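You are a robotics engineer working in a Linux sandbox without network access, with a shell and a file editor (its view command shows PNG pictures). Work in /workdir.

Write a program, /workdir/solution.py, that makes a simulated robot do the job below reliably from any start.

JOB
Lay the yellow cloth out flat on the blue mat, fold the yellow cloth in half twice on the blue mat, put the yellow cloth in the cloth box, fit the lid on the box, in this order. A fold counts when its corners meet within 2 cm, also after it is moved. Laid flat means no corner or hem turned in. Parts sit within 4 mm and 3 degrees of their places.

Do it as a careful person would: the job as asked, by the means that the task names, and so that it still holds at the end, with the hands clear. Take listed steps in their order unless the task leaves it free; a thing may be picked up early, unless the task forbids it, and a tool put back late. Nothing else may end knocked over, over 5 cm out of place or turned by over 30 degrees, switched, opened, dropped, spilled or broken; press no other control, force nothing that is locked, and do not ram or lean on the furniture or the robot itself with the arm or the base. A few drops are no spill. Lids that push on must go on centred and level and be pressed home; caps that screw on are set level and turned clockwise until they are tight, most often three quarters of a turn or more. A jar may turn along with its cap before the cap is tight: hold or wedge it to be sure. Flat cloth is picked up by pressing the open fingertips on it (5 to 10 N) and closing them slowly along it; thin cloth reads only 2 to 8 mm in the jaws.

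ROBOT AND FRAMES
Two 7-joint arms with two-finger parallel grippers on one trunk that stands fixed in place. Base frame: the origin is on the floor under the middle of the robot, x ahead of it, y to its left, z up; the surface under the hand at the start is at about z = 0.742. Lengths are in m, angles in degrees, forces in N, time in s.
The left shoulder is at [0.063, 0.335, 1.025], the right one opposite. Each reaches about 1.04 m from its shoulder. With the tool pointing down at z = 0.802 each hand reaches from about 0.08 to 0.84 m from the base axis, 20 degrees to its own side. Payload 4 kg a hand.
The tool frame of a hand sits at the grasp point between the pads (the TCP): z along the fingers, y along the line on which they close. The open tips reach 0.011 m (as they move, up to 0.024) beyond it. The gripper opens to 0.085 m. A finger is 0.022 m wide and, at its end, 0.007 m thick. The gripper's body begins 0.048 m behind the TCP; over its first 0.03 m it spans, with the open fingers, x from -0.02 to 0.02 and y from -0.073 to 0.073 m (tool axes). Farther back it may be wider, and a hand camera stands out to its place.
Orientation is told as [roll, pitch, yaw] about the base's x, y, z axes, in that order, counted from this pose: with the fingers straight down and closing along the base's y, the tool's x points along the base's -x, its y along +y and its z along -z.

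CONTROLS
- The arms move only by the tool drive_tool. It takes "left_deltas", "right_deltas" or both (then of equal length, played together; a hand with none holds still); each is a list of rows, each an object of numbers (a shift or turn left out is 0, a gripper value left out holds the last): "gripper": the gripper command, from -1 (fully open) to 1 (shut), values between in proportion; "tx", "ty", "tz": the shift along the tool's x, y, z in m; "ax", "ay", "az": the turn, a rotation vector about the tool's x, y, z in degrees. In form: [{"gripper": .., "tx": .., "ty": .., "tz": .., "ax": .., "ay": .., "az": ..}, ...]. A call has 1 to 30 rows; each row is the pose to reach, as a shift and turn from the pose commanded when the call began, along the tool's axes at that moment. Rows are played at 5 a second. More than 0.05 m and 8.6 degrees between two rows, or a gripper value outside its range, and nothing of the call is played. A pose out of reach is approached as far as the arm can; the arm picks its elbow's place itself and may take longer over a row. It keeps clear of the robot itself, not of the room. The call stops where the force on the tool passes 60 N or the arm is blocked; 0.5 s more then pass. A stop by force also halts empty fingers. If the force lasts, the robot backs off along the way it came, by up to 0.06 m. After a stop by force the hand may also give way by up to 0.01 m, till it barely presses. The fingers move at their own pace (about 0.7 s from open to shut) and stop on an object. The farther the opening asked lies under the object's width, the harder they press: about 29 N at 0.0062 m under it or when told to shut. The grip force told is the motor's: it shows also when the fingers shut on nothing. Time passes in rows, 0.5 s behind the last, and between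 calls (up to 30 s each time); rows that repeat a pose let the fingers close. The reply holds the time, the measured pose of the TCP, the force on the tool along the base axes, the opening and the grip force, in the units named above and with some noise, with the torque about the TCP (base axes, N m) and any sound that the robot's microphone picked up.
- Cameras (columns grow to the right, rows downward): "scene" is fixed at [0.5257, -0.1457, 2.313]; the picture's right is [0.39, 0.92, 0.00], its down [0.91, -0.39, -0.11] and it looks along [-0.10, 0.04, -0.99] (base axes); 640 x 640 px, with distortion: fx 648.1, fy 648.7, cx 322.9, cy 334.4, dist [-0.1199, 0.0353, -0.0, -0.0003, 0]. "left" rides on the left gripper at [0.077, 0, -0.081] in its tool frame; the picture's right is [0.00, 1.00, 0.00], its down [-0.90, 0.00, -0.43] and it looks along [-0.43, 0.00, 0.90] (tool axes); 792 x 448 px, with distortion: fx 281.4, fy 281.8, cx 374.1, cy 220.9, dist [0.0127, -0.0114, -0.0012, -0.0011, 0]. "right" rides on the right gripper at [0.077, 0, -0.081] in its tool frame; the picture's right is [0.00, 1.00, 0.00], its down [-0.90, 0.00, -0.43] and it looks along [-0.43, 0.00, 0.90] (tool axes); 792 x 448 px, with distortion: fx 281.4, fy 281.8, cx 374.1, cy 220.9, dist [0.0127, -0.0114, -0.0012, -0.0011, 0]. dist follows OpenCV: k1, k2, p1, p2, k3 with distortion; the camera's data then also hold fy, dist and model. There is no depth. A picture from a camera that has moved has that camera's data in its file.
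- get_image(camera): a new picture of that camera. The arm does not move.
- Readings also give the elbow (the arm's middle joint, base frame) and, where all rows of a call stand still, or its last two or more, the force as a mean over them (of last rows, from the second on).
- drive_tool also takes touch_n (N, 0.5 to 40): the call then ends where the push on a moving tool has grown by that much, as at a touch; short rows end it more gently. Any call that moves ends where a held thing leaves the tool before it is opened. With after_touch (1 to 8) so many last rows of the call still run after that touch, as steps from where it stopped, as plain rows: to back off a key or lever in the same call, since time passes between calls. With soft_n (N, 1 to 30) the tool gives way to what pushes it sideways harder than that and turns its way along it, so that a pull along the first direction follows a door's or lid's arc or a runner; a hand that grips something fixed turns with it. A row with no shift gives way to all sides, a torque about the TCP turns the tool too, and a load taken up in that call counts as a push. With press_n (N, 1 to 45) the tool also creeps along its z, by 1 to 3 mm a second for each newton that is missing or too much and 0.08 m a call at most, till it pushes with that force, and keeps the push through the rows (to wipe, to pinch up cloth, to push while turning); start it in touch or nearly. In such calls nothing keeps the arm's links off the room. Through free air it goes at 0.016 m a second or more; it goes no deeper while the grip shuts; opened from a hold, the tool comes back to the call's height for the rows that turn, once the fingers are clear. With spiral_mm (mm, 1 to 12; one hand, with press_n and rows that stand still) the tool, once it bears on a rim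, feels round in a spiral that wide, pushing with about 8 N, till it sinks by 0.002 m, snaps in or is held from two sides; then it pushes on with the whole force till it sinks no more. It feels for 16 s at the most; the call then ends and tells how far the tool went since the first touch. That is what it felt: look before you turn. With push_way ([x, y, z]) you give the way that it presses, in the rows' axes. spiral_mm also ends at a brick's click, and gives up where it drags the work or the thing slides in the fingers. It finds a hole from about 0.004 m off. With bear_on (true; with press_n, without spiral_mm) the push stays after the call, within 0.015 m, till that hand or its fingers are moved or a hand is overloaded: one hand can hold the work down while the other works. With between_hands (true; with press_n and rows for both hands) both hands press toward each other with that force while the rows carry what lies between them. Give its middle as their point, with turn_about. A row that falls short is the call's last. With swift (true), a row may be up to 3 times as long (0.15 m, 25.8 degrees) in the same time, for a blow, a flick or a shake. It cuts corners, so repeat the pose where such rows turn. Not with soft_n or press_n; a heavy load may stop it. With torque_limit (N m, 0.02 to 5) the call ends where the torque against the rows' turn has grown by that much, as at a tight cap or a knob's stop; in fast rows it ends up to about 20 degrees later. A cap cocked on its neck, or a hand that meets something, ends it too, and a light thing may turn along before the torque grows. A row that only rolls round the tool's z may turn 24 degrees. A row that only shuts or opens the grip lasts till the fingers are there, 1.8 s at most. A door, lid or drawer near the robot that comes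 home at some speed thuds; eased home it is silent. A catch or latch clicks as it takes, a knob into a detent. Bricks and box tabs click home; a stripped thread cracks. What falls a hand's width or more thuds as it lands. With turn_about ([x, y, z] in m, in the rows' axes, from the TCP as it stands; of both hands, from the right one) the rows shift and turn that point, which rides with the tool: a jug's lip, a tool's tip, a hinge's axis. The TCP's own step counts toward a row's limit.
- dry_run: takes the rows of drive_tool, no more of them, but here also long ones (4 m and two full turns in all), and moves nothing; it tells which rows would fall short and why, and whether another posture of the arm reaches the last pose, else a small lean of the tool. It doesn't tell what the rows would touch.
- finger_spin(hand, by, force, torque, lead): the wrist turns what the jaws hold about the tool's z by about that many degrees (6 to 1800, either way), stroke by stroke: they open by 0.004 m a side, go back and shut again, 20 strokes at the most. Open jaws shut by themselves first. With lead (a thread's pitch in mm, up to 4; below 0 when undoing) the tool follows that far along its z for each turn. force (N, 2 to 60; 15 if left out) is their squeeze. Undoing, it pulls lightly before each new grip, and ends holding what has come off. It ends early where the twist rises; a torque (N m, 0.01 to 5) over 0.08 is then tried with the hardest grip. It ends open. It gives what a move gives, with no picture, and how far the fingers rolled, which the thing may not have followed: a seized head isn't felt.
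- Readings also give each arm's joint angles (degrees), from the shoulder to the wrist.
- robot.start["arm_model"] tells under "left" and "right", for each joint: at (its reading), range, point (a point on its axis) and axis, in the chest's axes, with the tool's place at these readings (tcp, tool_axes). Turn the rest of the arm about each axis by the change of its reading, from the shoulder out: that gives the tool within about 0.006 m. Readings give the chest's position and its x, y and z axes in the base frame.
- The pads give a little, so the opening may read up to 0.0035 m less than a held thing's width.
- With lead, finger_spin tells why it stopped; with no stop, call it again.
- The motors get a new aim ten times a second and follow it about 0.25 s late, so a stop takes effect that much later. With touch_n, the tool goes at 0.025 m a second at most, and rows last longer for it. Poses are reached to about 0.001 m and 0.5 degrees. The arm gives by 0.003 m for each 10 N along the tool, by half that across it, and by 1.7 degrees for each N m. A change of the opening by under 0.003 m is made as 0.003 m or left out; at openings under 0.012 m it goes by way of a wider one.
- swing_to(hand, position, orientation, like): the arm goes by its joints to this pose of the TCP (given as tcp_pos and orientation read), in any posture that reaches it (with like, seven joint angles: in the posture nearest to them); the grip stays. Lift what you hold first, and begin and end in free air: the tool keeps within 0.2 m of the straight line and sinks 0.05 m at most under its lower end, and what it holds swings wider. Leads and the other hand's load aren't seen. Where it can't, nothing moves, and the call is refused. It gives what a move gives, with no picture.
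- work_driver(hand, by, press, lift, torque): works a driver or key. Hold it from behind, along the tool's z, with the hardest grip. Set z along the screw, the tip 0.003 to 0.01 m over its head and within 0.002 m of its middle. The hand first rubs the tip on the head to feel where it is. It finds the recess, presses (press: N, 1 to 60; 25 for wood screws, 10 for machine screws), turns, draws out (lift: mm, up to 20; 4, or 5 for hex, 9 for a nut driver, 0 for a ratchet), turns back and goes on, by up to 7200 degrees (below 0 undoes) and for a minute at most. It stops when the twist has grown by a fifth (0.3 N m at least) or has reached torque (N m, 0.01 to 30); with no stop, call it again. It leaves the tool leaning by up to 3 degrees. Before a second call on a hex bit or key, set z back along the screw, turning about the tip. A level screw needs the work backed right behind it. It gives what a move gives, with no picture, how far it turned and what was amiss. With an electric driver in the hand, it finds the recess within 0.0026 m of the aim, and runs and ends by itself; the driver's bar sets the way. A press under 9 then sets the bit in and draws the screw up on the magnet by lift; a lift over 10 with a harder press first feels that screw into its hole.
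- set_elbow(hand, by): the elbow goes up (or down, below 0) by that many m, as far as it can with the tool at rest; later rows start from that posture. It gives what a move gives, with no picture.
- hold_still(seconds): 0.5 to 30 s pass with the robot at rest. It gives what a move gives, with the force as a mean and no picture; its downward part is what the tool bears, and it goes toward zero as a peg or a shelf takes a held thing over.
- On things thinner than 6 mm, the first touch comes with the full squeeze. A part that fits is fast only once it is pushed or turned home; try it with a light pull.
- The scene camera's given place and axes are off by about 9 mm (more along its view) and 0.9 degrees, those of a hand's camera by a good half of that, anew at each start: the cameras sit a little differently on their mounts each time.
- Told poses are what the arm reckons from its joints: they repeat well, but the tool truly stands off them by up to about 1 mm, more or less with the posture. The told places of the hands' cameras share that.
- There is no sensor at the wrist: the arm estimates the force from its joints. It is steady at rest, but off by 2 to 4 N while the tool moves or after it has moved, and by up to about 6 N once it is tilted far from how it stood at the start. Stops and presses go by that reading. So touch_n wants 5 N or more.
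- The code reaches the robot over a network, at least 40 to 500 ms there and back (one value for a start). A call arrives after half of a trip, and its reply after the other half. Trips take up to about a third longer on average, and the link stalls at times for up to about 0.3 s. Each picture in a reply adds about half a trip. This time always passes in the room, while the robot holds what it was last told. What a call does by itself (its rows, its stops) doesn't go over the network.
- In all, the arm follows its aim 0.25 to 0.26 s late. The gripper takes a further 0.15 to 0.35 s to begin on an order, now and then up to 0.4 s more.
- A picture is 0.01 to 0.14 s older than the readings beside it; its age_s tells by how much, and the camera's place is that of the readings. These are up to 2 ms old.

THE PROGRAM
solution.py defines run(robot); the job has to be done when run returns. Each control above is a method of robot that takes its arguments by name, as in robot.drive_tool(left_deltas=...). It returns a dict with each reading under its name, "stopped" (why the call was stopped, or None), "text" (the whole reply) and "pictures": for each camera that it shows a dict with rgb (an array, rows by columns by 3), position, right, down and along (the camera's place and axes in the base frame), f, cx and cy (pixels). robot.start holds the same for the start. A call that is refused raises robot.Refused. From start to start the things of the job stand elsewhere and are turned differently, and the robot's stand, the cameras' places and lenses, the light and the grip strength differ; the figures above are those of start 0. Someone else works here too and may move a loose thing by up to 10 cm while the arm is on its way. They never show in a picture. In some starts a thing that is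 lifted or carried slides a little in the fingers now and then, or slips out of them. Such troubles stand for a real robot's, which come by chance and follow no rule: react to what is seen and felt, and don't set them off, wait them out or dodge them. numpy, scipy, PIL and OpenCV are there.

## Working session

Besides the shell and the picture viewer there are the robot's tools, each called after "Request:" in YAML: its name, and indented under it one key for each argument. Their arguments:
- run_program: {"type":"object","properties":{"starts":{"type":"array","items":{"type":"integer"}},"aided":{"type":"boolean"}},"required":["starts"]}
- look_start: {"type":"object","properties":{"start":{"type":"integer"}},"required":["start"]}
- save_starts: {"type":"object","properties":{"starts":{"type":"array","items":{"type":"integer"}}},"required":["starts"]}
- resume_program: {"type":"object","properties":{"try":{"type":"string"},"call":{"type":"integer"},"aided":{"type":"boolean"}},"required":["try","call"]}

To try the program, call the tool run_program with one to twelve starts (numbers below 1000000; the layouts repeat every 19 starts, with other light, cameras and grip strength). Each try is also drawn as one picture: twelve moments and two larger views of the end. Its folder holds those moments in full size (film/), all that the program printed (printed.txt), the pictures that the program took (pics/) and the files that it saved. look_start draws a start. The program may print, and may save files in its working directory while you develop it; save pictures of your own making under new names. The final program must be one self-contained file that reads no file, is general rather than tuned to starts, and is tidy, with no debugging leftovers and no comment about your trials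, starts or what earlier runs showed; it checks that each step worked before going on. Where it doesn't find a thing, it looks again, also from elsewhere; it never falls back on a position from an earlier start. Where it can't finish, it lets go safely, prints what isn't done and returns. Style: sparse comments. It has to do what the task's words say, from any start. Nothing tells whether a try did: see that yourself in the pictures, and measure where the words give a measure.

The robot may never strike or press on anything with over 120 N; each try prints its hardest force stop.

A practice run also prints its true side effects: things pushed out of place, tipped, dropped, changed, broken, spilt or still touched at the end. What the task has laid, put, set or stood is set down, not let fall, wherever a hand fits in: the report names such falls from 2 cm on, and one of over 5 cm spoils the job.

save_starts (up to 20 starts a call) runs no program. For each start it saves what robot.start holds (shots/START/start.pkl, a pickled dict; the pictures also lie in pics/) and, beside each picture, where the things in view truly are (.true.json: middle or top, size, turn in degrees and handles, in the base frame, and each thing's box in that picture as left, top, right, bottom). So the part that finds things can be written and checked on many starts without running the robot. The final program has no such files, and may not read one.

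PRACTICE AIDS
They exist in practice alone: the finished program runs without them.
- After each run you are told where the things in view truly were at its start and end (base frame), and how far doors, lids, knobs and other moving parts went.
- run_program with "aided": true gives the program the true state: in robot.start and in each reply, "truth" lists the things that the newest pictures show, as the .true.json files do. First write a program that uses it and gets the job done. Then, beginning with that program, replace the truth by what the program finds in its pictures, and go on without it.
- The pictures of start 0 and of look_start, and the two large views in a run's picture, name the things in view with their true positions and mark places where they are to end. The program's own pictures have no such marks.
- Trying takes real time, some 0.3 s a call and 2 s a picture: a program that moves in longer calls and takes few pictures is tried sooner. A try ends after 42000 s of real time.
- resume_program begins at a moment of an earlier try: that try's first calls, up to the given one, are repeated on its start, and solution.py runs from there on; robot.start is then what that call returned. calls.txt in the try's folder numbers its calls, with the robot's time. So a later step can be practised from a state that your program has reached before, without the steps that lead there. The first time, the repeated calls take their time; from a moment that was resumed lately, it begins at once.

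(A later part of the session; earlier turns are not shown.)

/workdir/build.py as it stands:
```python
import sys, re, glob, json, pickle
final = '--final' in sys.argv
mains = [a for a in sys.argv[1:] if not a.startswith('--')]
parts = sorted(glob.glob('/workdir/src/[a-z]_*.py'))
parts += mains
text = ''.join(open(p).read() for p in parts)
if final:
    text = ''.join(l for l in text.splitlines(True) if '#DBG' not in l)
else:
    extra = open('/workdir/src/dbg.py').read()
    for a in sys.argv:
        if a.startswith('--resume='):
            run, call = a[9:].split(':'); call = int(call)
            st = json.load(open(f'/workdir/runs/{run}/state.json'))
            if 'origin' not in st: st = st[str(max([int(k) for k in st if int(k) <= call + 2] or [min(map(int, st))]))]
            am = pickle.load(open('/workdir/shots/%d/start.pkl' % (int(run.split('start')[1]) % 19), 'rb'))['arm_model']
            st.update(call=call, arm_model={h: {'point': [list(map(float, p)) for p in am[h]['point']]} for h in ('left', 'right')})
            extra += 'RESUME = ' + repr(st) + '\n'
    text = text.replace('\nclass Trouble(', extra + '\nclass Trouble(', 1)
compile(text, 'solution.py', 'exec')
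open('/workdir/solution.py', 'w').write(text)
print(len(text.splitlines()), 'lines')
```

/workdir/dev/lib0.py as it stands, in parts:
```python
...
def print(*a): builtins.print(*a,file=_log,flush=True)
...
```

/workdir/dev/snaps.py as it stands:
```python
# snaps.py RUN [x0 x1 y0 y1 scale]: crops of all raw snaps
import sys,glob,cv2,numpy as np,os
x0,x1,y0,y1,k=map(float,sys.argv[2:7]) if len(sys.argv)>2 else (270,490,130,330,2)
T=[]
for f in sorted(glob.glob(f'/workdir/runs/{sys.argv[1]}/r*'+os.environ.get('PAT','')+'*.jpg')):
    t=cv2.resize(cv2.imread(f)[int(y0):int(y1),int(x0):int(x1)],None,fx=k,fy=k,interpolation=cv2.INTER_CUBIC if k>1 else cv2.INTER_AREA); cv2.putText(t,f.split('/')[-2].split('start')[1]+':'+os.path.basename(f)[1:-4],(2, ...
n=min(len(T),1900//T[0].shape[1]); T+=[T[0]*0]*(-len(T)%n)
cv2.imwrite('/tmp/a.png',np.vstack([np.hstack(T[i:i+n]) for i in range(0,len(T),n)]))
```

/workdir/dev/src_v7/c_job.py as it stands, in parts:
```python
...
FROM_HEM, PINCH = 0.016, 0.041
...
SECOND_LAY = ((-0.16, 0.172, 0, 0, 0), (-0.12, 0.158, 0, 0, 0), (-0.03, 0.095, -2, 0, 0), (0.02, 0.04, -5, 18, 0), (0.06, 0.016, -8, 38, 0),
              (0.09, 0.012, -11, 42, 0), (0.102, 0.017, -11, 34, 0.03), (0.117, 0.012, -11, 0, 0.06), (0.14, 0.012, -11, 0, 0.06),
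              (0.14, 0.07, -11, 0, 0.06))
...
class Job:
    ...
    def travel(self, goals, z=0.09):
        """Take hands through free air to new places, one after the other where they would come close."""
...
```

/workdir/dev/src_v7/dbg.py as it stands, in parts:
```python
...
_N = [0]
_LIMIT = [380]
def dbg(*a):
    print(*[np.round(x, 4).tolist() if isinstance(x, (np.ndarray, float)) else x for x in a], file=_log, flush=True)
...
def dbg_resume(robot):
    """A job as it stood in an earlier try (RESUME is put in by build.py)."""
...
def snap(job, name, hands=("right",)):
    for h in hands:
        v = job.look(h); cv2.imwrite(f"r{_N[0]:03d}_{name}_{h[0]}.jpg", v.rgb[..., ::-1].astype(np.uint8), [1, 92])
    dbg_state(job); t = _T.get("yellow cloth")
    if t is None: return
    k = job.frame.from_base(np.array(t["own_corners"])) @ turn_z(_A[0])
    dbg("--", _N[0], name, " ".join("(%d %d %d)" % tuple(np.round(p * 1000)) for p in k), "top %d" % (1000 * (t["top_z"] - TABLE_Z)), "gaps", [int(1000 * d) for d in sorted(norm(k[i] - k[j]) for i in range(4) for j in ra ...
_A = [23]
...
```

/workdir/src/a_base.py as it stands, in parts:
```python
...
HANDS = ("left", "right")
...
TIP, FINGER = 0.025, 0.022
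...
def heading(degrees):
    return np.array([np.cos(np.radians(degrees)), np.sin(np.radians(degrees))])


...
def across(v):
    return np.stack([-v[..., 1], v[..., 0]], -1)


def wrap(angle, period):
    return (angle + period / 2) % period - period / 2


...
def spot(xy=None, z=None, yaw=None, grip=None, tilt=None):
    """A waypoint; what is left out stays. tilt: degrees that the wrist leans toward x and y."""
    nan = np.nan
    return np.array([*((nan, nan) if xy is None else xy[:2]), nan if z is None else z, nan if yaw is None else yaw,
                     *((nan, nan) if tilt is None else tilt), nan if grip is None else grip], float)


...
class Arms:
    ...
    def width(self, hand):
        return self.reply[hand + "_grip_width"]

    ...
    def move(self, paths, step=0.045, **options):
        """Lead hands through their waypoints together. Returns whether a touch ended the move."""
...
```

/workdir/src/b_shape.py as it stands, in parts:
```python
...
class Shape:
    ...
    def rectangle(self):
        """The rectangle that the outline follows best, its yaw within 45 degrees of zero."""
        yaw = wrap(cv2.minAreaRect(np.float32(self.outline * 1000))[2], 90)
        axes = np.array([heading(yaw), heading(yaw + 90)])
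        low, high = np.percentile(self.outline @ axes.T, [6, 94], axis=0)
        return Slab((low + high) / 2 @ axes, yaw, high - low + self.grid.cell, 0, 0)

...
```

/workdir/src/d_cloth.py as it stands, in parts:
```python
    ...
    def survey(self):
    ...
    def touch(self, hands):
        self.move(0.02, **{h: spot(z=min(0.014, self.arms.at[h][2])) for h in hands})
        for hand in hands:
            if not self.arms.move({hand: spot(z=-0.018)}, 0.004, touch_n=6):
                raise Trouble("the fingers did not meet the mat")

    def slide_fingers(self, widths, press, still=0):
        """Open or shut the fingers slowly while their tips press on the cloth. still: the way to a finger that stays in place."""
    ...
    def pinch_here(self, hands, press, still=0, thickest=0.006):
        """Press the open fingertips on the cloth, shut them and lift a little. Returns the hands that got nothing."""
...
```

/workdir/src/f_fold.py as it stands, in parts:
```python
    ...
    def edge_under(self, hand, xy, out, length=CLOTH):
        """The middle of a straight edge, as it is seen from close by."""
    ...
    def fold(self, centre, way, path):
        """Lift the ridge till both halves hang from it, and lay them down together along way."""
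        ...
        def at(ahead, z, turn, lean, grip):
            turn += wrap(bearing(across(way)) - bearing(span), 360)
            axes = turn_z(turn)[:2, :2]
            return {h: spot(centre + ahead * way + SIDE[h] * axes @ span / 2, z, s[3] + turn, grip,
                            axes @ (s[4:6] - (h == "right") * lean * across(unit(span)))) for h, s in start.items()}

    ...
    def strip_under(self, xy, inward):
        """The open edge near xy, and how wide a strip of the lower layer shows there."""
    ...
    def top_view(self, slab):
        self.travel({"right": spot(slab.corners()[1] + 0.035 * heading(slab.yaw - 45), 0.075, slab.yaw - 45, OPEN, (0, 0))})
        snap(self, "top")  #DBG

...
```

Request:
resume_program:
  try: "064_start10"
  call: 123
  aided: true

```text
start 10: the program ran to its end; ended at 259 s after 31 calls; force stops 0; side effects: viewport cloth is still touched; picture: runs/065_start10/film.png
truly, at the start (base frame, m): yellow cloth middle [0.454, 0.008, 0.759], its own corners [[0.424, 0.048, 0.742], [0.358, -0.033, 0.751], [0.498, -0.059, 0.747], [0.517, 0.138, 0.746]], 31% lying open; blue mat top [0.461, -0.048, 0.742], turned -176.0 degrees; cloth box top [0.436, -0.394, 0.746], turned -86.0 degrees; box lid middle [0.404, 0.31, 0.761], turned -125.0 degrees; cloth box middle [0.436, -0.394, 0.764], turned -86.0 degrees
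truly, at the end (base frame, m): yellow cloth middle [0.432, 0.001, 0.855], its own corners [[0.347, -0.036, 0.78], [0.36, -0.027, 0.75], [0.391, -0.034, 0.752], [0.35, -0.018, 0.814]], 9% lying open; blue mat top [0.461, -0.048, 0.742], turned -176.0 degrees; cloth box top [0.436, -0.394, 0.746], turned -86.0 degrees; box lid middle [0.354, 0.377, 0.761], turned -86.0 degrees; cloth box middle [0.436, -0.394, 0.764], turned -86.0 degrees
```

```bash
cd /workdir; grep -a "^--\|GRIP\|LEAN" runs/065_start10/log.txt | cut -c1-150; python3 dev/snaps.py 065_start10 80 700 0 400 0.75
```

```text
GRIP 0 l:1.6/37
-- 135 p (-94 233 1) (-92 -123 1) (-90 -116 3) (-92 225 3) top 31 gaps [8, 9]
-- 137 z5 (-90 229 1) (-89 -120 1) (-86 -109 3) (-88 214 2) top 69 gaps [11, 15]
-- 139 z8 (-79 227 1) (-77 -115 1) (-77 -103 3) (-80 206 2) top 97 gaps [11, 20]
-- 141 z11 (-65 222 1) (-66 -105 1) (-70 -93 2) (-72 194 2) top 127 gaps [13, 29]
-- 143 z5 (-66 220 1) (-66 -105 1) (-71 -91 5) (-73 192 2) top 70 gaps [14, 29]
-- 145 over (-66 220 1) (-66 -105 1) (-71 -91 5) (-73 192 2) top 70 gaps [14, 29]
GRIP 0 r:2.4/37
-- 150 q (-81 205 1) (-68 -101 1) (-72 -90 6) (-88 171 3) top 68 gaps [12, 34]
-- 152 mid (-111 141 1) (-81 -77 1) (-82 -65 3) (-109 105 7) top 126 gaps [11, 36]
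-- 154 up (-108 40 38) (-92 46 8) (-64 29 11) (-99 58 72) top 210 gaps [32, 34, 39, 52, 65, 75]
```

View /tmp/a.png

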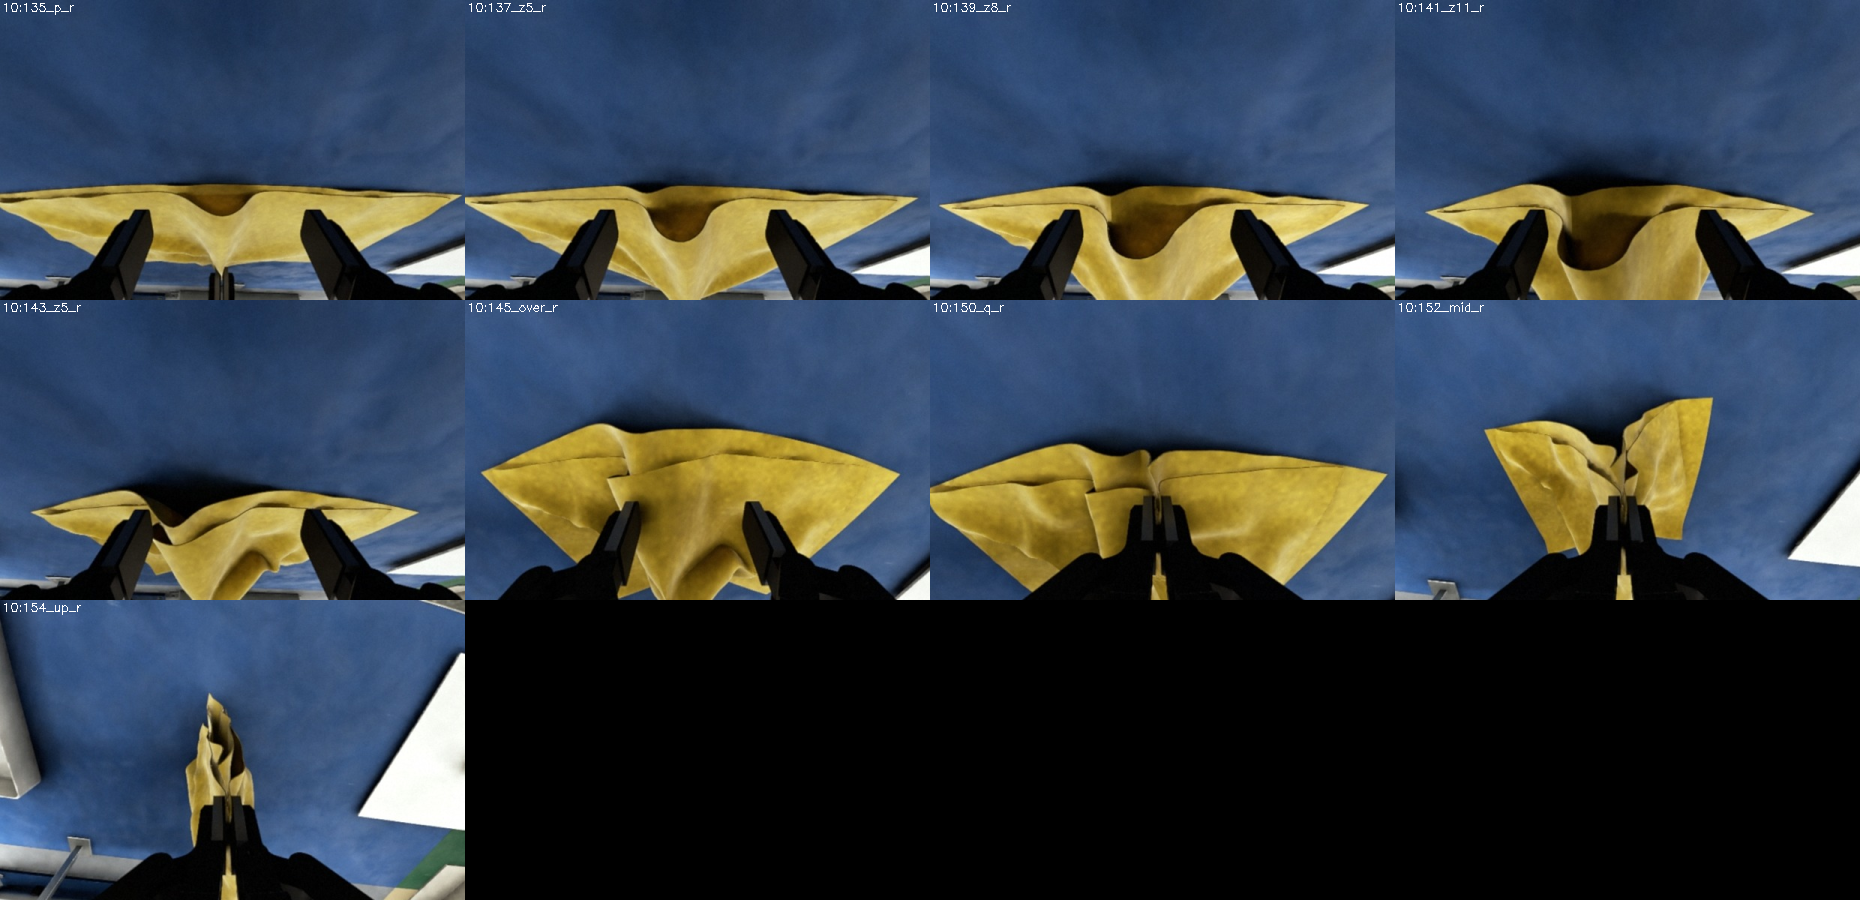

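```bash
cd /workdir && cat > dev/x31.py <<'E'

def run(robot):
    job = self = dbg_resume(robot); arms = job.arms; _LIMIT[0] = _N[0] + 90
    try:
        for h in HANDS: arms.at[h][3] = wrap(arms.at[h][3], 360)
        slab = self.survey().rectangle(); _A[0] = slab.yaw
        out = heading(slab.yaw); hem, crease = (slab.centre + s * out * slab.size[0] / 2 for s in (-1, 1))
        self.travel({"right": spot(hem + 0.02 * out, 0.05, slab.yaw, PINCH, -14 * out), "left": spot(crease - FROM_HEM * out, 0.08, slab.yaw + 180, PINCH, 4 * out)}, 0.05)
        hem, crease = self.edge_under("right", hem, -out), self.edge_under("left", crease, out)
        P = crease - 0.022 * out
        self.move(0.025, left=spot(P, 0.025))
        self.pinch_here(["left"], 0.0022)
        for pull in (0, 0.006, 0.012, 0.018):
            self.move(0.01, left=spot(P + pull * out, 0.015)); snap(self, "pull%d" % (pull * 1000))
            h2, strip = self.strip_under(hem, out)
            if strip > 0.0105: break
        self.move(0.025, right=spot(h2 + (0.006 - FINGER / 2) * out, 0.016, tilt=2 * out)); snap(self, "over")
        self.pinch_here(["right"], 0.0022); snap(self, "q")
        self.move(0.01, left=spot(P + 0.003 * out + h2 - hem)); snap(self, "back")
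        self.move(0.015, left=spot(z=0.05), right=spot(z=0.05)); snap(self, "z5")
        self.move(0.015, left=spot(z=0.13), right=spot(z=0.13)); snap(self, "z13")
        self.fold((hem + crease) / 2 - 0.01 * across(out), -across(out), SECOND_LAY)
        self.top_view(self.survey().rectangle())
    except Exception:
        dbg(_tb.format_exc()); print(_tb.format_exc()[-60:])
E
python3 build.py dev/x31.py --resume=064_start10:123
```

```text
1593 lines
```

Request:
resume_program:
  try: "064_start10"
  call: 123
  aided: true

```text
start 10: the program ran to its end; ended at 282 s after 46 calls; force stops 0; side effects: none; picture: runs/066_start10/film.png
truly, at the start (base frame, m): yellow cloth middle [0.454, 0.008, 0.759], its own corners [[0.424, 0.048, 0.742], [0.358, -0.033, 0.751], [0.498, -0.059, 0.747], [0.517, 0.138, 0.746]], 31% lying open; blue mat top [0.461, -0.048, 0.742], turned -176.0 degrees; cloth box top [0.436, -0.394, 0.746], turned -86.0 degrees; box lid middle [0.404, 0.31, 0.761], turned -125.0 degrees; cloth box middle [0.436, -0.394, 0.764], turned -86.0 degrees
truly, at the end (base frame, m): yellow cloth middle [0.449, -0.031, 0.745], its own corners [[0.36, 0.057, 0.745], [0.366, 0.057, 0.744], [0.352, 0.032, 0.743], [0.352, 0.039, 0.745]], 27% lying open; blue mat top [0.461, -0.048, 0.742], turned -176.0 degrees; cloth box top [0.436, -0.394, 0.746], turned -86.0 degrees; box lid middle [0.354, 0.377, 0.761], turned -86.0 degrees; cloth box middle [0.436, -0.394, 0.764], turned -86.0 degrees
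```

```bash
cd /workdir; grep -a "^--\|GRIP\|LEAN\|STRIP" runs/066_start10/log.txt | cut -c1-150; python3 dev/snaps.py 066_start10 80 700 0 400 0.75
```

```text
GRIP 0 l:1.9/36
-- 136 pull0 (-93 233 1) (-97 -123 1) (-95 -118 3) (-91 230 3) top 29 gaps [4, 5]
STRIP [5, 5, 6] [] 1
-- 139 pull6 (-91 230 1) (-95 -121 1) (-93 -116 3) (-90 228 3) top 29 gaps [3, 6]
STRIP [9, 17, 10] [2] 0
-- 142 pull12 (-90 228 1) (-93 -119 1) (-90 -113 3) (-89 224 3) top 29 gaps [4, 6]
STRIP [14, 16, 15] [11] 1
-- 145 pull18 (-88 224 1) (-90 -116 1) (-87 -111 3) (-86 220 3) top 29 gaps [4, 5]
STRIP [18, -20, 21] [3, 3] 1
-- 148 over (-88 224 1) (-90 -116 1) (-87 -111 3) (-86 220 3) top 29 gaps [4, 5]
GRIP 0 r:2.4/37
-- 153 q (-91 220 1) (-98 -104 1) (-105 -89 2) (-99 203 2) top 41 gaps [16, 19]
-- 155 back (-91 220 1) (-98 -104 1) (-104 -88 2) (-99 202 2) top 40 gaps [17, 19]
-- 157 z5 (-93 206 1) (-100 -90 1) (-105 -75 2) (-103 188 2) top 74 gaps [16, 19]
-- 159 z13 (-98 128 1) (-101 -12 1) (-104 4 1) (-105 110 1) top 155 gaps [16, 19, 105]
-- 160 up (-94 58 21) (-94 57 21) (-102 47 38) (-103 76 42) top 209 gaps [29, 29]
-- 161 hang (-102 216 26) (-100 215 26) (-109 193 42) (-110 228 47) top 214 gaps [28, 35]
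-- 162 down (-93 116 3) (-86 117 1) (-106 87 1) (-101 98 3) top 31 gaps [32, 35]
LEAN 4
-- 169 top (-95 109 3) (-89 109 2) (-104 85 1) (-104 92 3) top 27 gaps [6, 7, 19, 22, 26, 28]
```

View /tmp/a.png

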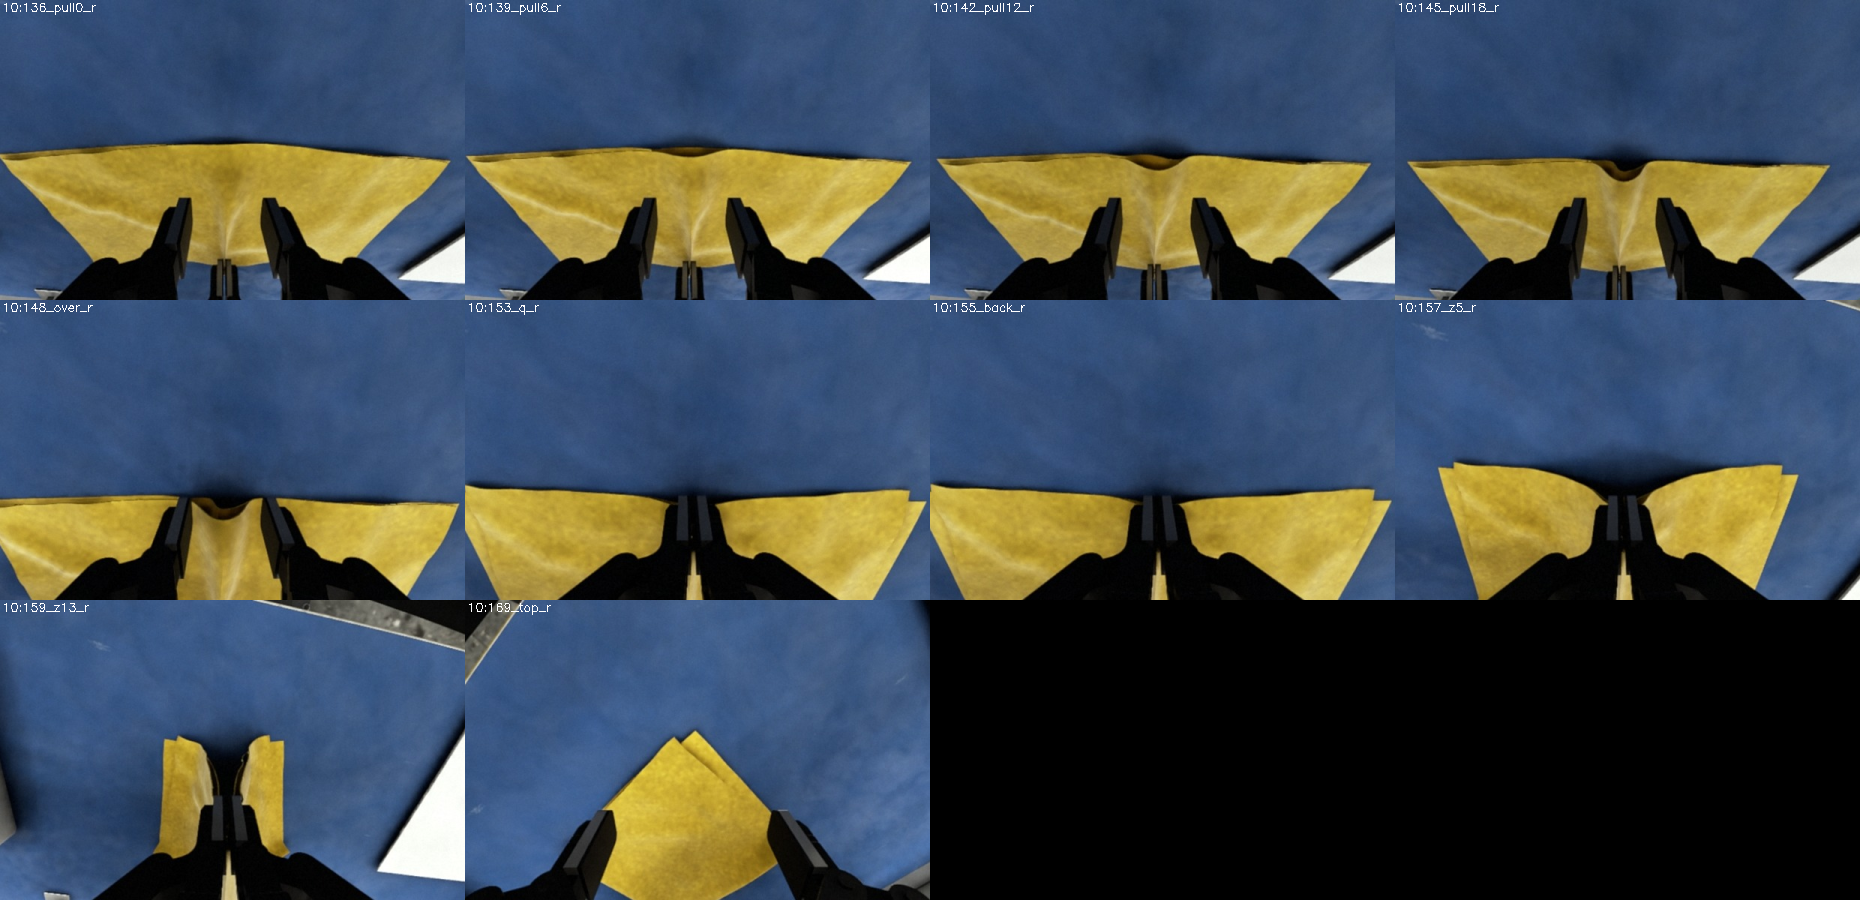

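```bash
cd /workdir && cat > dev/x32.py <<'E'

def run(robot):
    job = self = dbg_resume(robot); arms = job.arms; _LIMIT[0] = _N[0] + 90
    try:
        for h in HANDS: arms.at[h][3] = wrap(arms.at[h][3], 360)
        slab = self.survey().rectangle(); _A[0] = slab.yaw
        out = heading(slab.yaw); hem, crease = (slab.centre + s * out * slab.size[0] / 2 for s in (-1, 1))
        self.travel({"right": spot(hem + 0.02 * out, 0.05, slab.yaw, 0.06, -14 * out), "left": spot(crease - FROM_HEM * out, 0.08, slab.yaw + 180, PINCH, 4 * out)}, 0.05)
        hem, crease = self.edge_under("right", hem, -out), self.edge_under("left", crease, out)
        P = crease - 0.016 * out
        self.move(0.025, left=spot(P, 0.025))
        self.pinch_here(["left"], 0.0022)
        for pull in (0, 0.015, 0.03, 0.045):
            self.move(0.008, left=spot(P + pull * out, 0.012), right=spot(hem + (pull + 0.01) * out, 0.04)); snap(self, "pull%d" % (pull * 1000))
        h2 = self.edge_under("right", hem + pull * out, -out)
        self.move(0.025, right=spot(h2 + 0.012 * out, 0.02, tilt=0 * out)); snap(self, "over")
        self.pinch_here(["right"], -0.003); snap(self, "q")
        self.move(0.015, left=spot(z=0.13), right=spot(z=0.13)); snap(self, "z13")
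        self.fold((hem + crease) / 2 - 0.01 * across(out), -across(out), SECOND_LAY)
        self.top_view(self.survey().rectangle())
    except Exception:
        dbg(_tb.format_exc()); print(_tb.format_exc()[-60:])
E
python3 build.py dev/x32.py --resume=064_start10:123
```

```text
1590 lines
```

Request:
resume_program:
  try: "064_start10"
  call: 123
  aided: true

```text
start 10: the program ran to its end; ended at 292 s after 39 calls; force stops 0; side effects: none; picture: runs/067_start10/film.png
truly, at the start (base frame, m): yellow cloth middle [0.454, 0.008, 0.759], its own corners [[0.424, 0.048, 0.742], [0.358, -0.033, 0.751], [0.498, -0.059, 0.747], [0.517, 0.138, 0.746]], 31% lying open; blue mat top [0.461, -0.048, 0.742], turned -176.0 degrees; cloth box top [0.436, -0.394, 0.746], turned -86.0 degrees; box lid middle [0.404, 0.31, 0.761], turned -125.0 degrees; cloth box middle [0.436, -0.394, 0.764], turned -86.0 degrees
truly, at the end (base frame, m): yellow cloth middle [0.439, -0.039, 0.745], its own corners [[0.335, 0.02, 0.743], [0.359, 0.056, 0.748], [0.343, 0.025, 0.743], [0.335, 0.017, 0.744]], 27% lying open; blue mat top [0.461, -0.048, 0.742], turned -176.0 degrees; cloth box top [0.436, -0.394, 0.746], turned -86.0 degrees; box lid middle [0.354, 0.377, 0.761], turned -86.0 degrees; cloth box middle [0.436, -0.394, 0.764], turned -86.0 degrees
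```

```bash
cd /workdir; grep -a "^--\|GRIP\|LEAN\|STRIP\|^edge" runs/067_start10/log.txt | cut -c1-150; python3 dev/snaps.py 067_start10 80 700 60 400 0.6
```

```text
edge right [-0.0019, 0.1767, -0.1828]
edge left [-0.0097, 0.1787, -0.1771]
GRIP 0 l:1.6/37
-- 136 pull0 (-91 233 1) (-96 -123 1) (-93 -118 3) (-90 231 3) top 28 gaps [2, 6]
-- 138 pull15 (-89 226 1) (-93 -116 1) (-90 -110 3) (-88 223 3) top 28 gaps [4, 6]
-- 140 pull30 (-83 218 1) (-87 -107 1) (-84 -102 3) (-82 215 3) top 32 gaps [3, 6]
-- 142 pull45 (-73 211 1) (-81 -99 1) (-77 -94 3) (-72 208 3) top 37 gaps [4, 6]
edge right [0.0002, 0.1573, -0.1552]
-- 145 over (-73 211 1) (-81 -99 1) (-78 -94 3) (-72 208 3) top 37 gaps [4, 6]
GRIP 0 r:2.9/37
-- 150 q (-90 182 1) (-81 -99 1) (-82 -86 3) (-88 180 3) top 46 gaps [3, 13]
-- 152 z13 (-85 72 1) (-72 -11 1) (-76 8 1) (-85 71 6) top 162 gaps [5, 18, 63, 65, 82, 83]
-- 153 up (-86 57 53) (-61 59 19) (-72 47 40) (-77 88 61) top 215 gaps [46, 54]
-- 154 hang (-130 204 60) (-104 211 26) (-117 197 47) (-117 243 67) top 222 gaps [50, 54]
-- 155 down (-122 81 1) (-96 114 5) (-116 82 1) (-122 77 2) top 35 gaps [42, 45]
LEAN 4
-- 162 top (-121 73 1) (-96 108 6) (-113 78 1) (-122 70 2) top 18 gaps [3, 9, 11, 35, 43, 45]
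```

View /tmp/a.png

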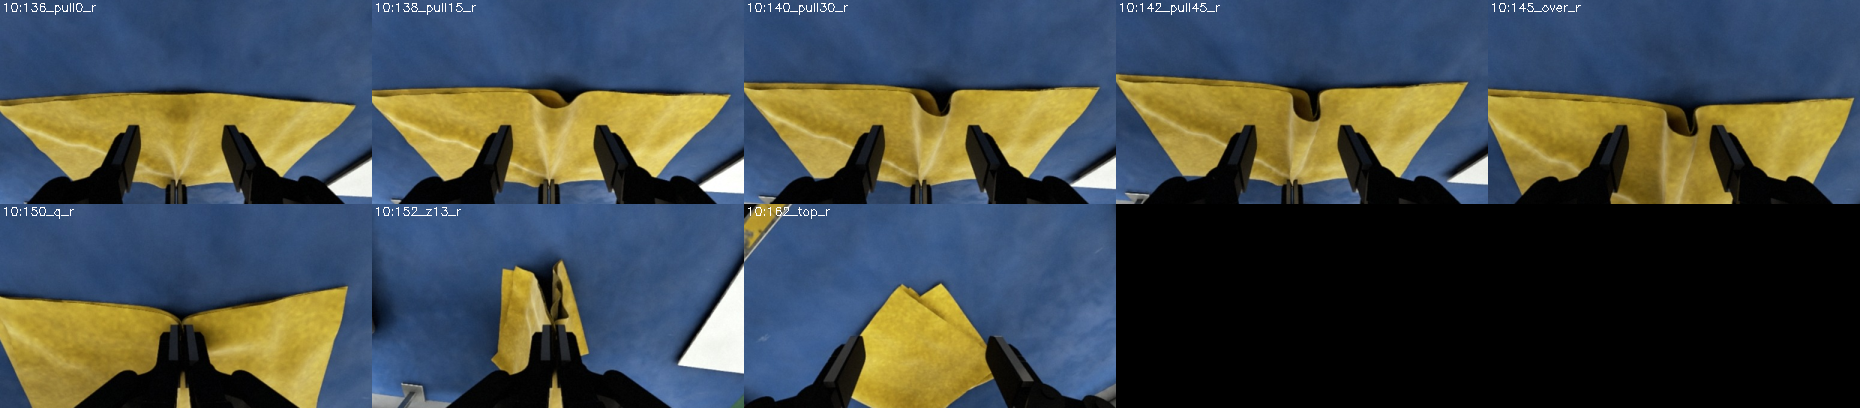

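```bash
cd /workdir && cat > dev/x32.py <<'E'

def run(robot):
    job = self = dbg_resume(robot); arms = job.arms; _LIMIT[0] = _N[0] + 90
    try:
        for h in HANDS: arms.at[h][3] = wrap(arms.at[h][3], 360)
        slab = self.survey().rectangle(); _A[0] = slab.yaw
        out = heading(slab.yaw); hem, crease = (slab.centre + s * out * slab.size[0] / 2 for s in (-1, 1))
        self.travel({"right": spot(hem + 0.02 * out, 0.08, slab.yaw, PINCH, 0 * out), "left": spot(crease - FROM_HEM * out, 0.08, slab.yaw + 180, PINCH, 4 * out)}, 0.05)
        hem, crease = self.edge_under("right", hem, -out), self.edge_under("left", crease, out)
        P, Q = crease - 0.016 * out, hem + 0.016 * out
        self.move(0.025, left=spot(P, 0.025), right=spot(Q, 0.025))
        self.touch(["right"]); self.slide_fingers({"right": 0.022}, 0.0022); self.move(right=spot(z=0.006)); snap(self, "arch")
        self.pinch_here(["left"], 0.0022)
        for pull in (0, 0.012, 0.025, 0.04):
            self.move(0.008, left=spot(P + pull * out, 0.012), right=spot(Q + pull * out)); snap(self, "pull%d" % (pull * 1000))
        self.slide_fingers({"right": 0}, 0); self.held["right"] = 0; self.move(0.01, right=[spot(z=0.015), spot()]); dbg("GRIP", arms.width("right")); snap(self, "q")
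        self.move(0.015, left=spot(z=0.13), right=spot(z=0.13)); snap(self, "z13")
        self.fold((hem + crease) / 2 - 0.01 * across(out), -across(out), SECOND_LAY)
        self.top_view(self.survey().rectangle())
    except Exception:
        dbg(_tb.format_exc()); print(_tb.format_exc()[-60:])
E
python3 build.py dev/x32.py --resume=064_start10:123
```

```text
1589 lines
```

Request:
resume_program:
  try: "064_start10"
  call: 123
  aided: true

```text
start 10: the program ran to its end; ended at 280 s after 40 calls; force stops 0; side effects: none; picture: runs/068_start10/film.png
truly, at the start (base frame, m): yellow cloth middle [0.454, 0.008, 0.759], its own corners [[0.424, 0.048, 0.742], [0.358, -0.033, 0.751], [0.498, -0.059, 0.747], [0.517, 0.138, 0.746]], 31% lying open; blue mat top [0.461, -0.048, 0.742], turned -176.0 degrees; cloth box top [0.436, -0.394, 0.746], turned -86.0 degrees; box lid middle [0.404, 0.31, 0.761], turned -125.0 degrees; cloth box middle [0.436, -0.394, 0.764], turned -86.0 degrees
truly, at the end (base frame, m): yellow cloth middle [0.472, -0.004, 0.751], its own corners [[0.406, 0.08, 0.743], [0.505, 0.022, 0.743], [0.347, 0.041, 0.743], [0.348, 0.044, 0.745]], 32% lying open; blue mat top [0.461, -0.048, 0.742], turned -176.0 degrees; cloth box top [0.436, -0.394, 0.746], turned -86.0 degrees; box lid middle [0.354, 0.377, 0.761], turned -86.0 degrees
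```

```bash
cd /workdir; grep -a "^--\|GRIP\|LEAN\|STRIP\|^edge" runs/068_start10/log.txt | cut -c1-150; python3 dev/snaps.py 068_start10 80 700 60 400 0.75
```

```text
edge right [-0.0014, 0.1763, -0.1814]
edge left [-0.0097, 0.1787, -0.1771]
-- 136 arch (-104 231 1) (-107 -124 1) (-121 -109 2) (-113 225 1) top 20 gaps [10, 20]
GRIP 0 l:1.6/37
-- 142 pull0 (-93 232 1) (-96 -124 1) (-106 -107 2) (-96 225 2) top 29 gaps [8, 19]
-- 144 pull12 (-90 228 1) (-93 -119 1) (-101 -102 3) (-92 220 2) top 29 gaps [8, 19]
-- 146 pull25 (-81 224 1) (-83 -116 1) (-91 -99 3) (-82 216 2) top 30 gaps [8, 19]
-- 148 pull40 (-69 222 1) (-72 -114 1) (-79 -96 3) (-69 215 2) top 29 gaps [7, 19]
GRIP 0.0019
-- 151 q (-69 222 1) (-72 -114 1) (-82 -90 3) (-79 202 1) top 39 gaps [22, 26]
-- 153 z13 (-48 167 1) (-47 -50 1) (-77 -1 1) (-74 116 1) top 154 gaps [56, 57, 117]
-- 154 up (-22 96 11) (15 -10 1) (-73 47 33) (-76 74 39) top 208 gaps [109, 112]
-- 155 hang (-16 144 14) (52 120 1) (-112 193 38) (-111 220 43) top 213 gaps [73, 110]
-- 156 down (-47 130 1) (48 67 1) (-108 94 2) (-106 98 3) top 38 gaps [70, 114]
LEAN 4
LEAN 8
-- 163 top (-47 130 1) (48 67 1) (-108 94 1) (-107 97 3) top 32 gaps [3, 68, 70, 114]
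```

View /tmp/a.png

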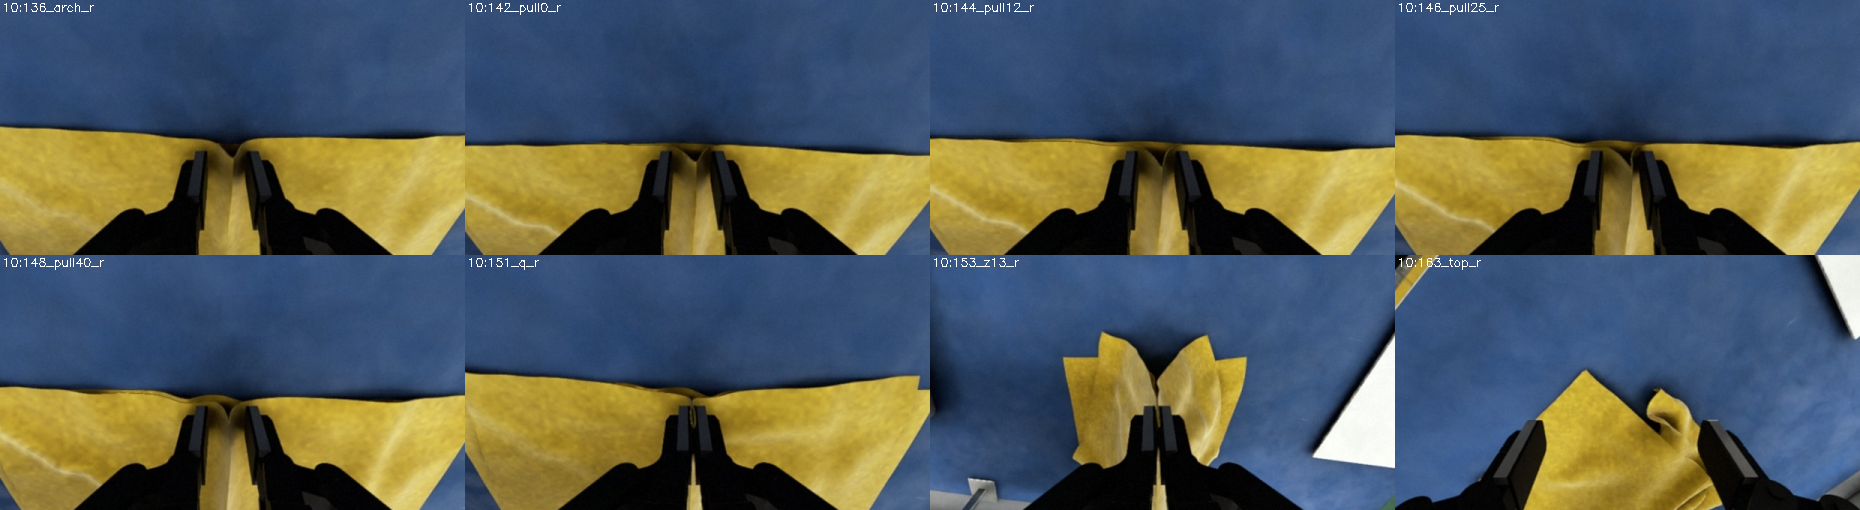

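```bash
cd /workdir && python3 dev/snaps.py 068_start10 280 470 200 310 2.5
```

```text
(no output)
```

View /tmp/a.png

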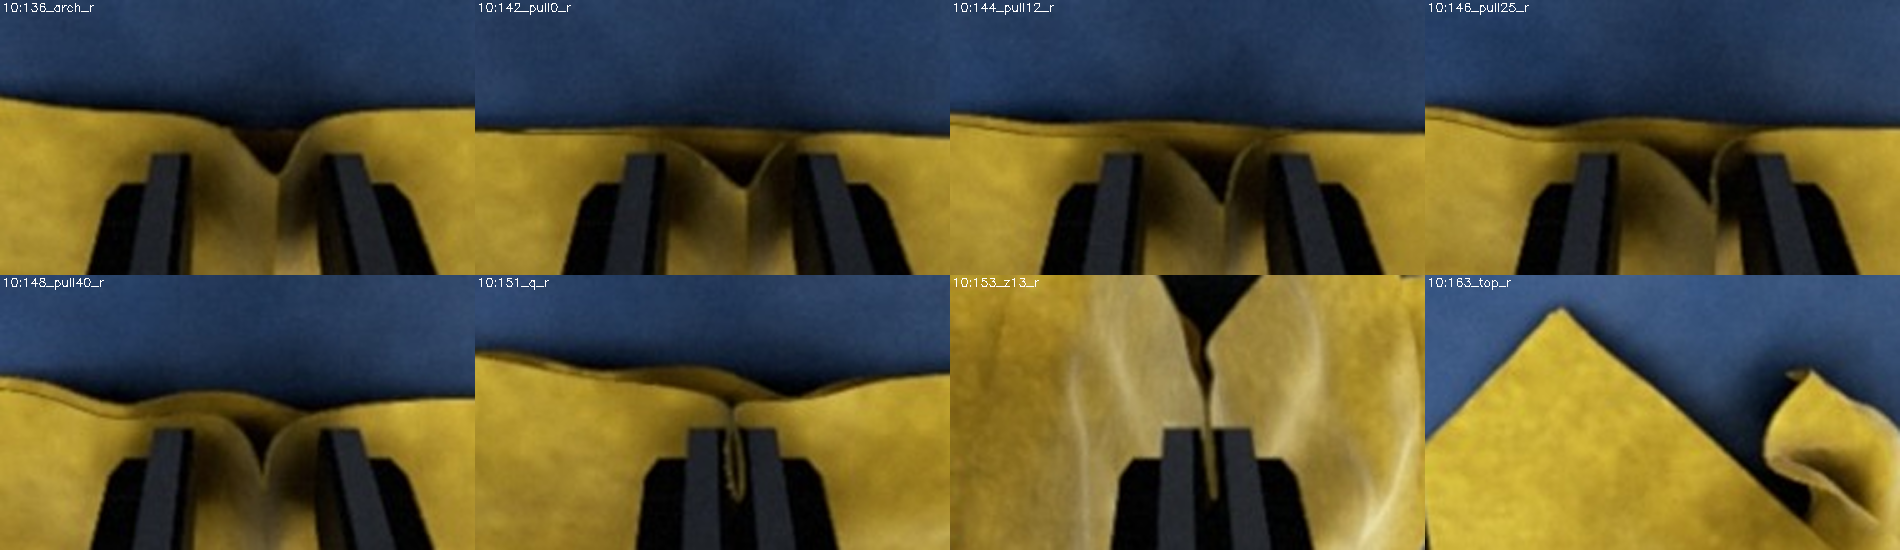

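```bash
cd /workdir && cat > dev/x32.py <<'E'

def run(robot):
    job = self = dbg_resume(robot); arms = job.arms; _LIMIT[0] = _N[0] + 90
    try:
        for h in HANDS: arms.at[h][3] = wrap(arms.at[h][3], 360)
        slab = self.survey().rectangle(); _A[0] = slab.yaw
        out = heading(slab.yaw); hem, crease = (slab.centre + s * out * slab.size[0] / 2 for s in (-1, 1))
        self.travel({"right": spot(hem + 0.02 * out, 0.05, slab.yaw, 0.06, -14 * out), "left": spot(crease - FROM_HEM * out, 0.08, slab.yaw + 180, PINCH, 4 * out)}, 0.05)
        hem, crease = self.edge_under("right", hem, -out), self.edge_under("left", crease, out)
        P = crease - 0.002 * out
        self.move(0.025, left=spot(P, 0.025, tilt=0 * out)); snap(self, "pre", ["left"])
        self.pinch_here(["left"], 0.0022); snap(self, "post", ["left"])
        for pull in (0, 0.015, 0.03, 0.04):
            self.move(0.008, left=spot(P + pull * out, 0.012), right=spot(hem + (pull + 0.01) * out, 0.04)); snap(self, "pull%d" % (pull * 1000))
        h2 = self.edge_under("right", hem + pull * out, -out)
        self.move(0.025, right=spot(h2 + 0.012 * out, 0.02, tilt=0 * out))
        self.pinch_here(["right"], -0.003); snap(self, "q")
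        self.fold((hem + crease) / 2 - 0.01 * across(out), -across(out), SECOND_LAY)
        self.top_view(self.survey().rectangle())
    except Exception:
        dbg(_tb.format_exc()); print(_tb.format_exc()[-60:])
E
python3 build.py dev/x32.py --resume=064_start10:123
```

```text
1589 lines
```

Request:
resume_program:
  try: "064_start10"
  call: 123
  aided: true

```text
start 10: the program ran to its end; ended at 307 s after 38 calls; force stops 0; side effects: none; picture: runs/069_start10/film.png
truly, at the start (base frame, m): yellow cloth middle [0.454, 0.008, 0.759], its own corners [[0.424, 0.048, 0.742], [0.358, -0.033, 0.751], [0.498, -0.059, 0.747], [0.517, 0.138, 0.746]], 31% lying open; blue mat top [0.461, -0.048, 0.742], turned -176.0 degrees; cloth box top [0.436, -0.394, 0.746], turned -86.0 degrees; box lid middle [0.404, 0.31, 0.761], turned -125.0 degrees; cloth box middle [0.436, -0.394, 0.764], turned -86.0 degrees
truly, at the end (base frame, m): yellow cloth middle [0.43, -0.038, 0.746], its own corners [[0.329, 0.024, 0.743], [0.346, 0.058, 0.748], [0.332, 0.032, 0.743], [0.332, 0.021, 0.746]], 27% lying open; blue mat top [0.461, -0.048, 0.742], turned -176.0 degrees; cloth box top [0.436, -0.394, 0.746], turned -86.0 degrees; box lid middle [0.354, 0.377, 0.761], turned -86.0 degrees; cloth box middle [0.436, -0.394, 0.764], turned -86.0 degrees
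```

```bash
cd /workdir; grep -a "^--\|GRIP\|LEAN\|STRIP\|^edge" runs/069_start10/log.txt | cut -c1-150; python3 dev/snaps.py 069_start10 180 580 130 400 1.15
```

```text
edge right [-0.0019, 0.1767, -0.1828]
edge left [-0.0097, 0.1787, -0.1771]
-- 131 pre (-103 234 1) (-107 -124 1) (-110 -122 3) (-107 234 2) top 15 gaps [3, 4]
GRIP 0 l:1.6/37
-- 136 post (-93 232 1) (-97 -123 1) (-95 -118 3) (-92 229 3) top 27 gaps [4, 5]
-- 138 pull0 (-93 232 1) (-97 -123 1) (-95 -118 3) (-92 229 3) top 24 gaps [4, 5]
-- 140 pull15 (-85 227 1) (-94 -116 1) (-90 -110 3) (-84 224 3) top 26 gaps [4, 6]
-- 142 pull30 (-75 221 1) (-88 -107 1) (-84 -102 3) (-73 217 3) top 34 gaps [4, 6]
-- 144 pull40 (-70 216 1) (-85 -100 1) (-80 -95 3) (-68 212 3) top 40 gaps [5, 7]
edge right [-0.0075, 0.1593, -0.1589]
GRIP 0 r:2.9/37
-- 151 q (-89 184 1) (-85 -100 1) (-85 -87 3) (-87 180 3) top 45 gaps [4, 13]
-- 152 up (-82 49 50) (-60 57 18) (-72 43 38) (-78 69 55) top 214 gaps [39, 42]
-- 153 hang (-129 197 56) (-109 204 24) (-122 190 44) (-127 214 61) top 220 gaps [38, 42]
-- 154 down (-130 83 1) (-109 116 5) (-126 89 1) (-128 79 4) top 34 gaps [39, 41]
LEAN 4
-- 161 top (-127 78 1) (-109 111 6) (-124 86 1) (-124 75 4) top 24 gaps [5, 8, 11, 29, 38, 39]
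```

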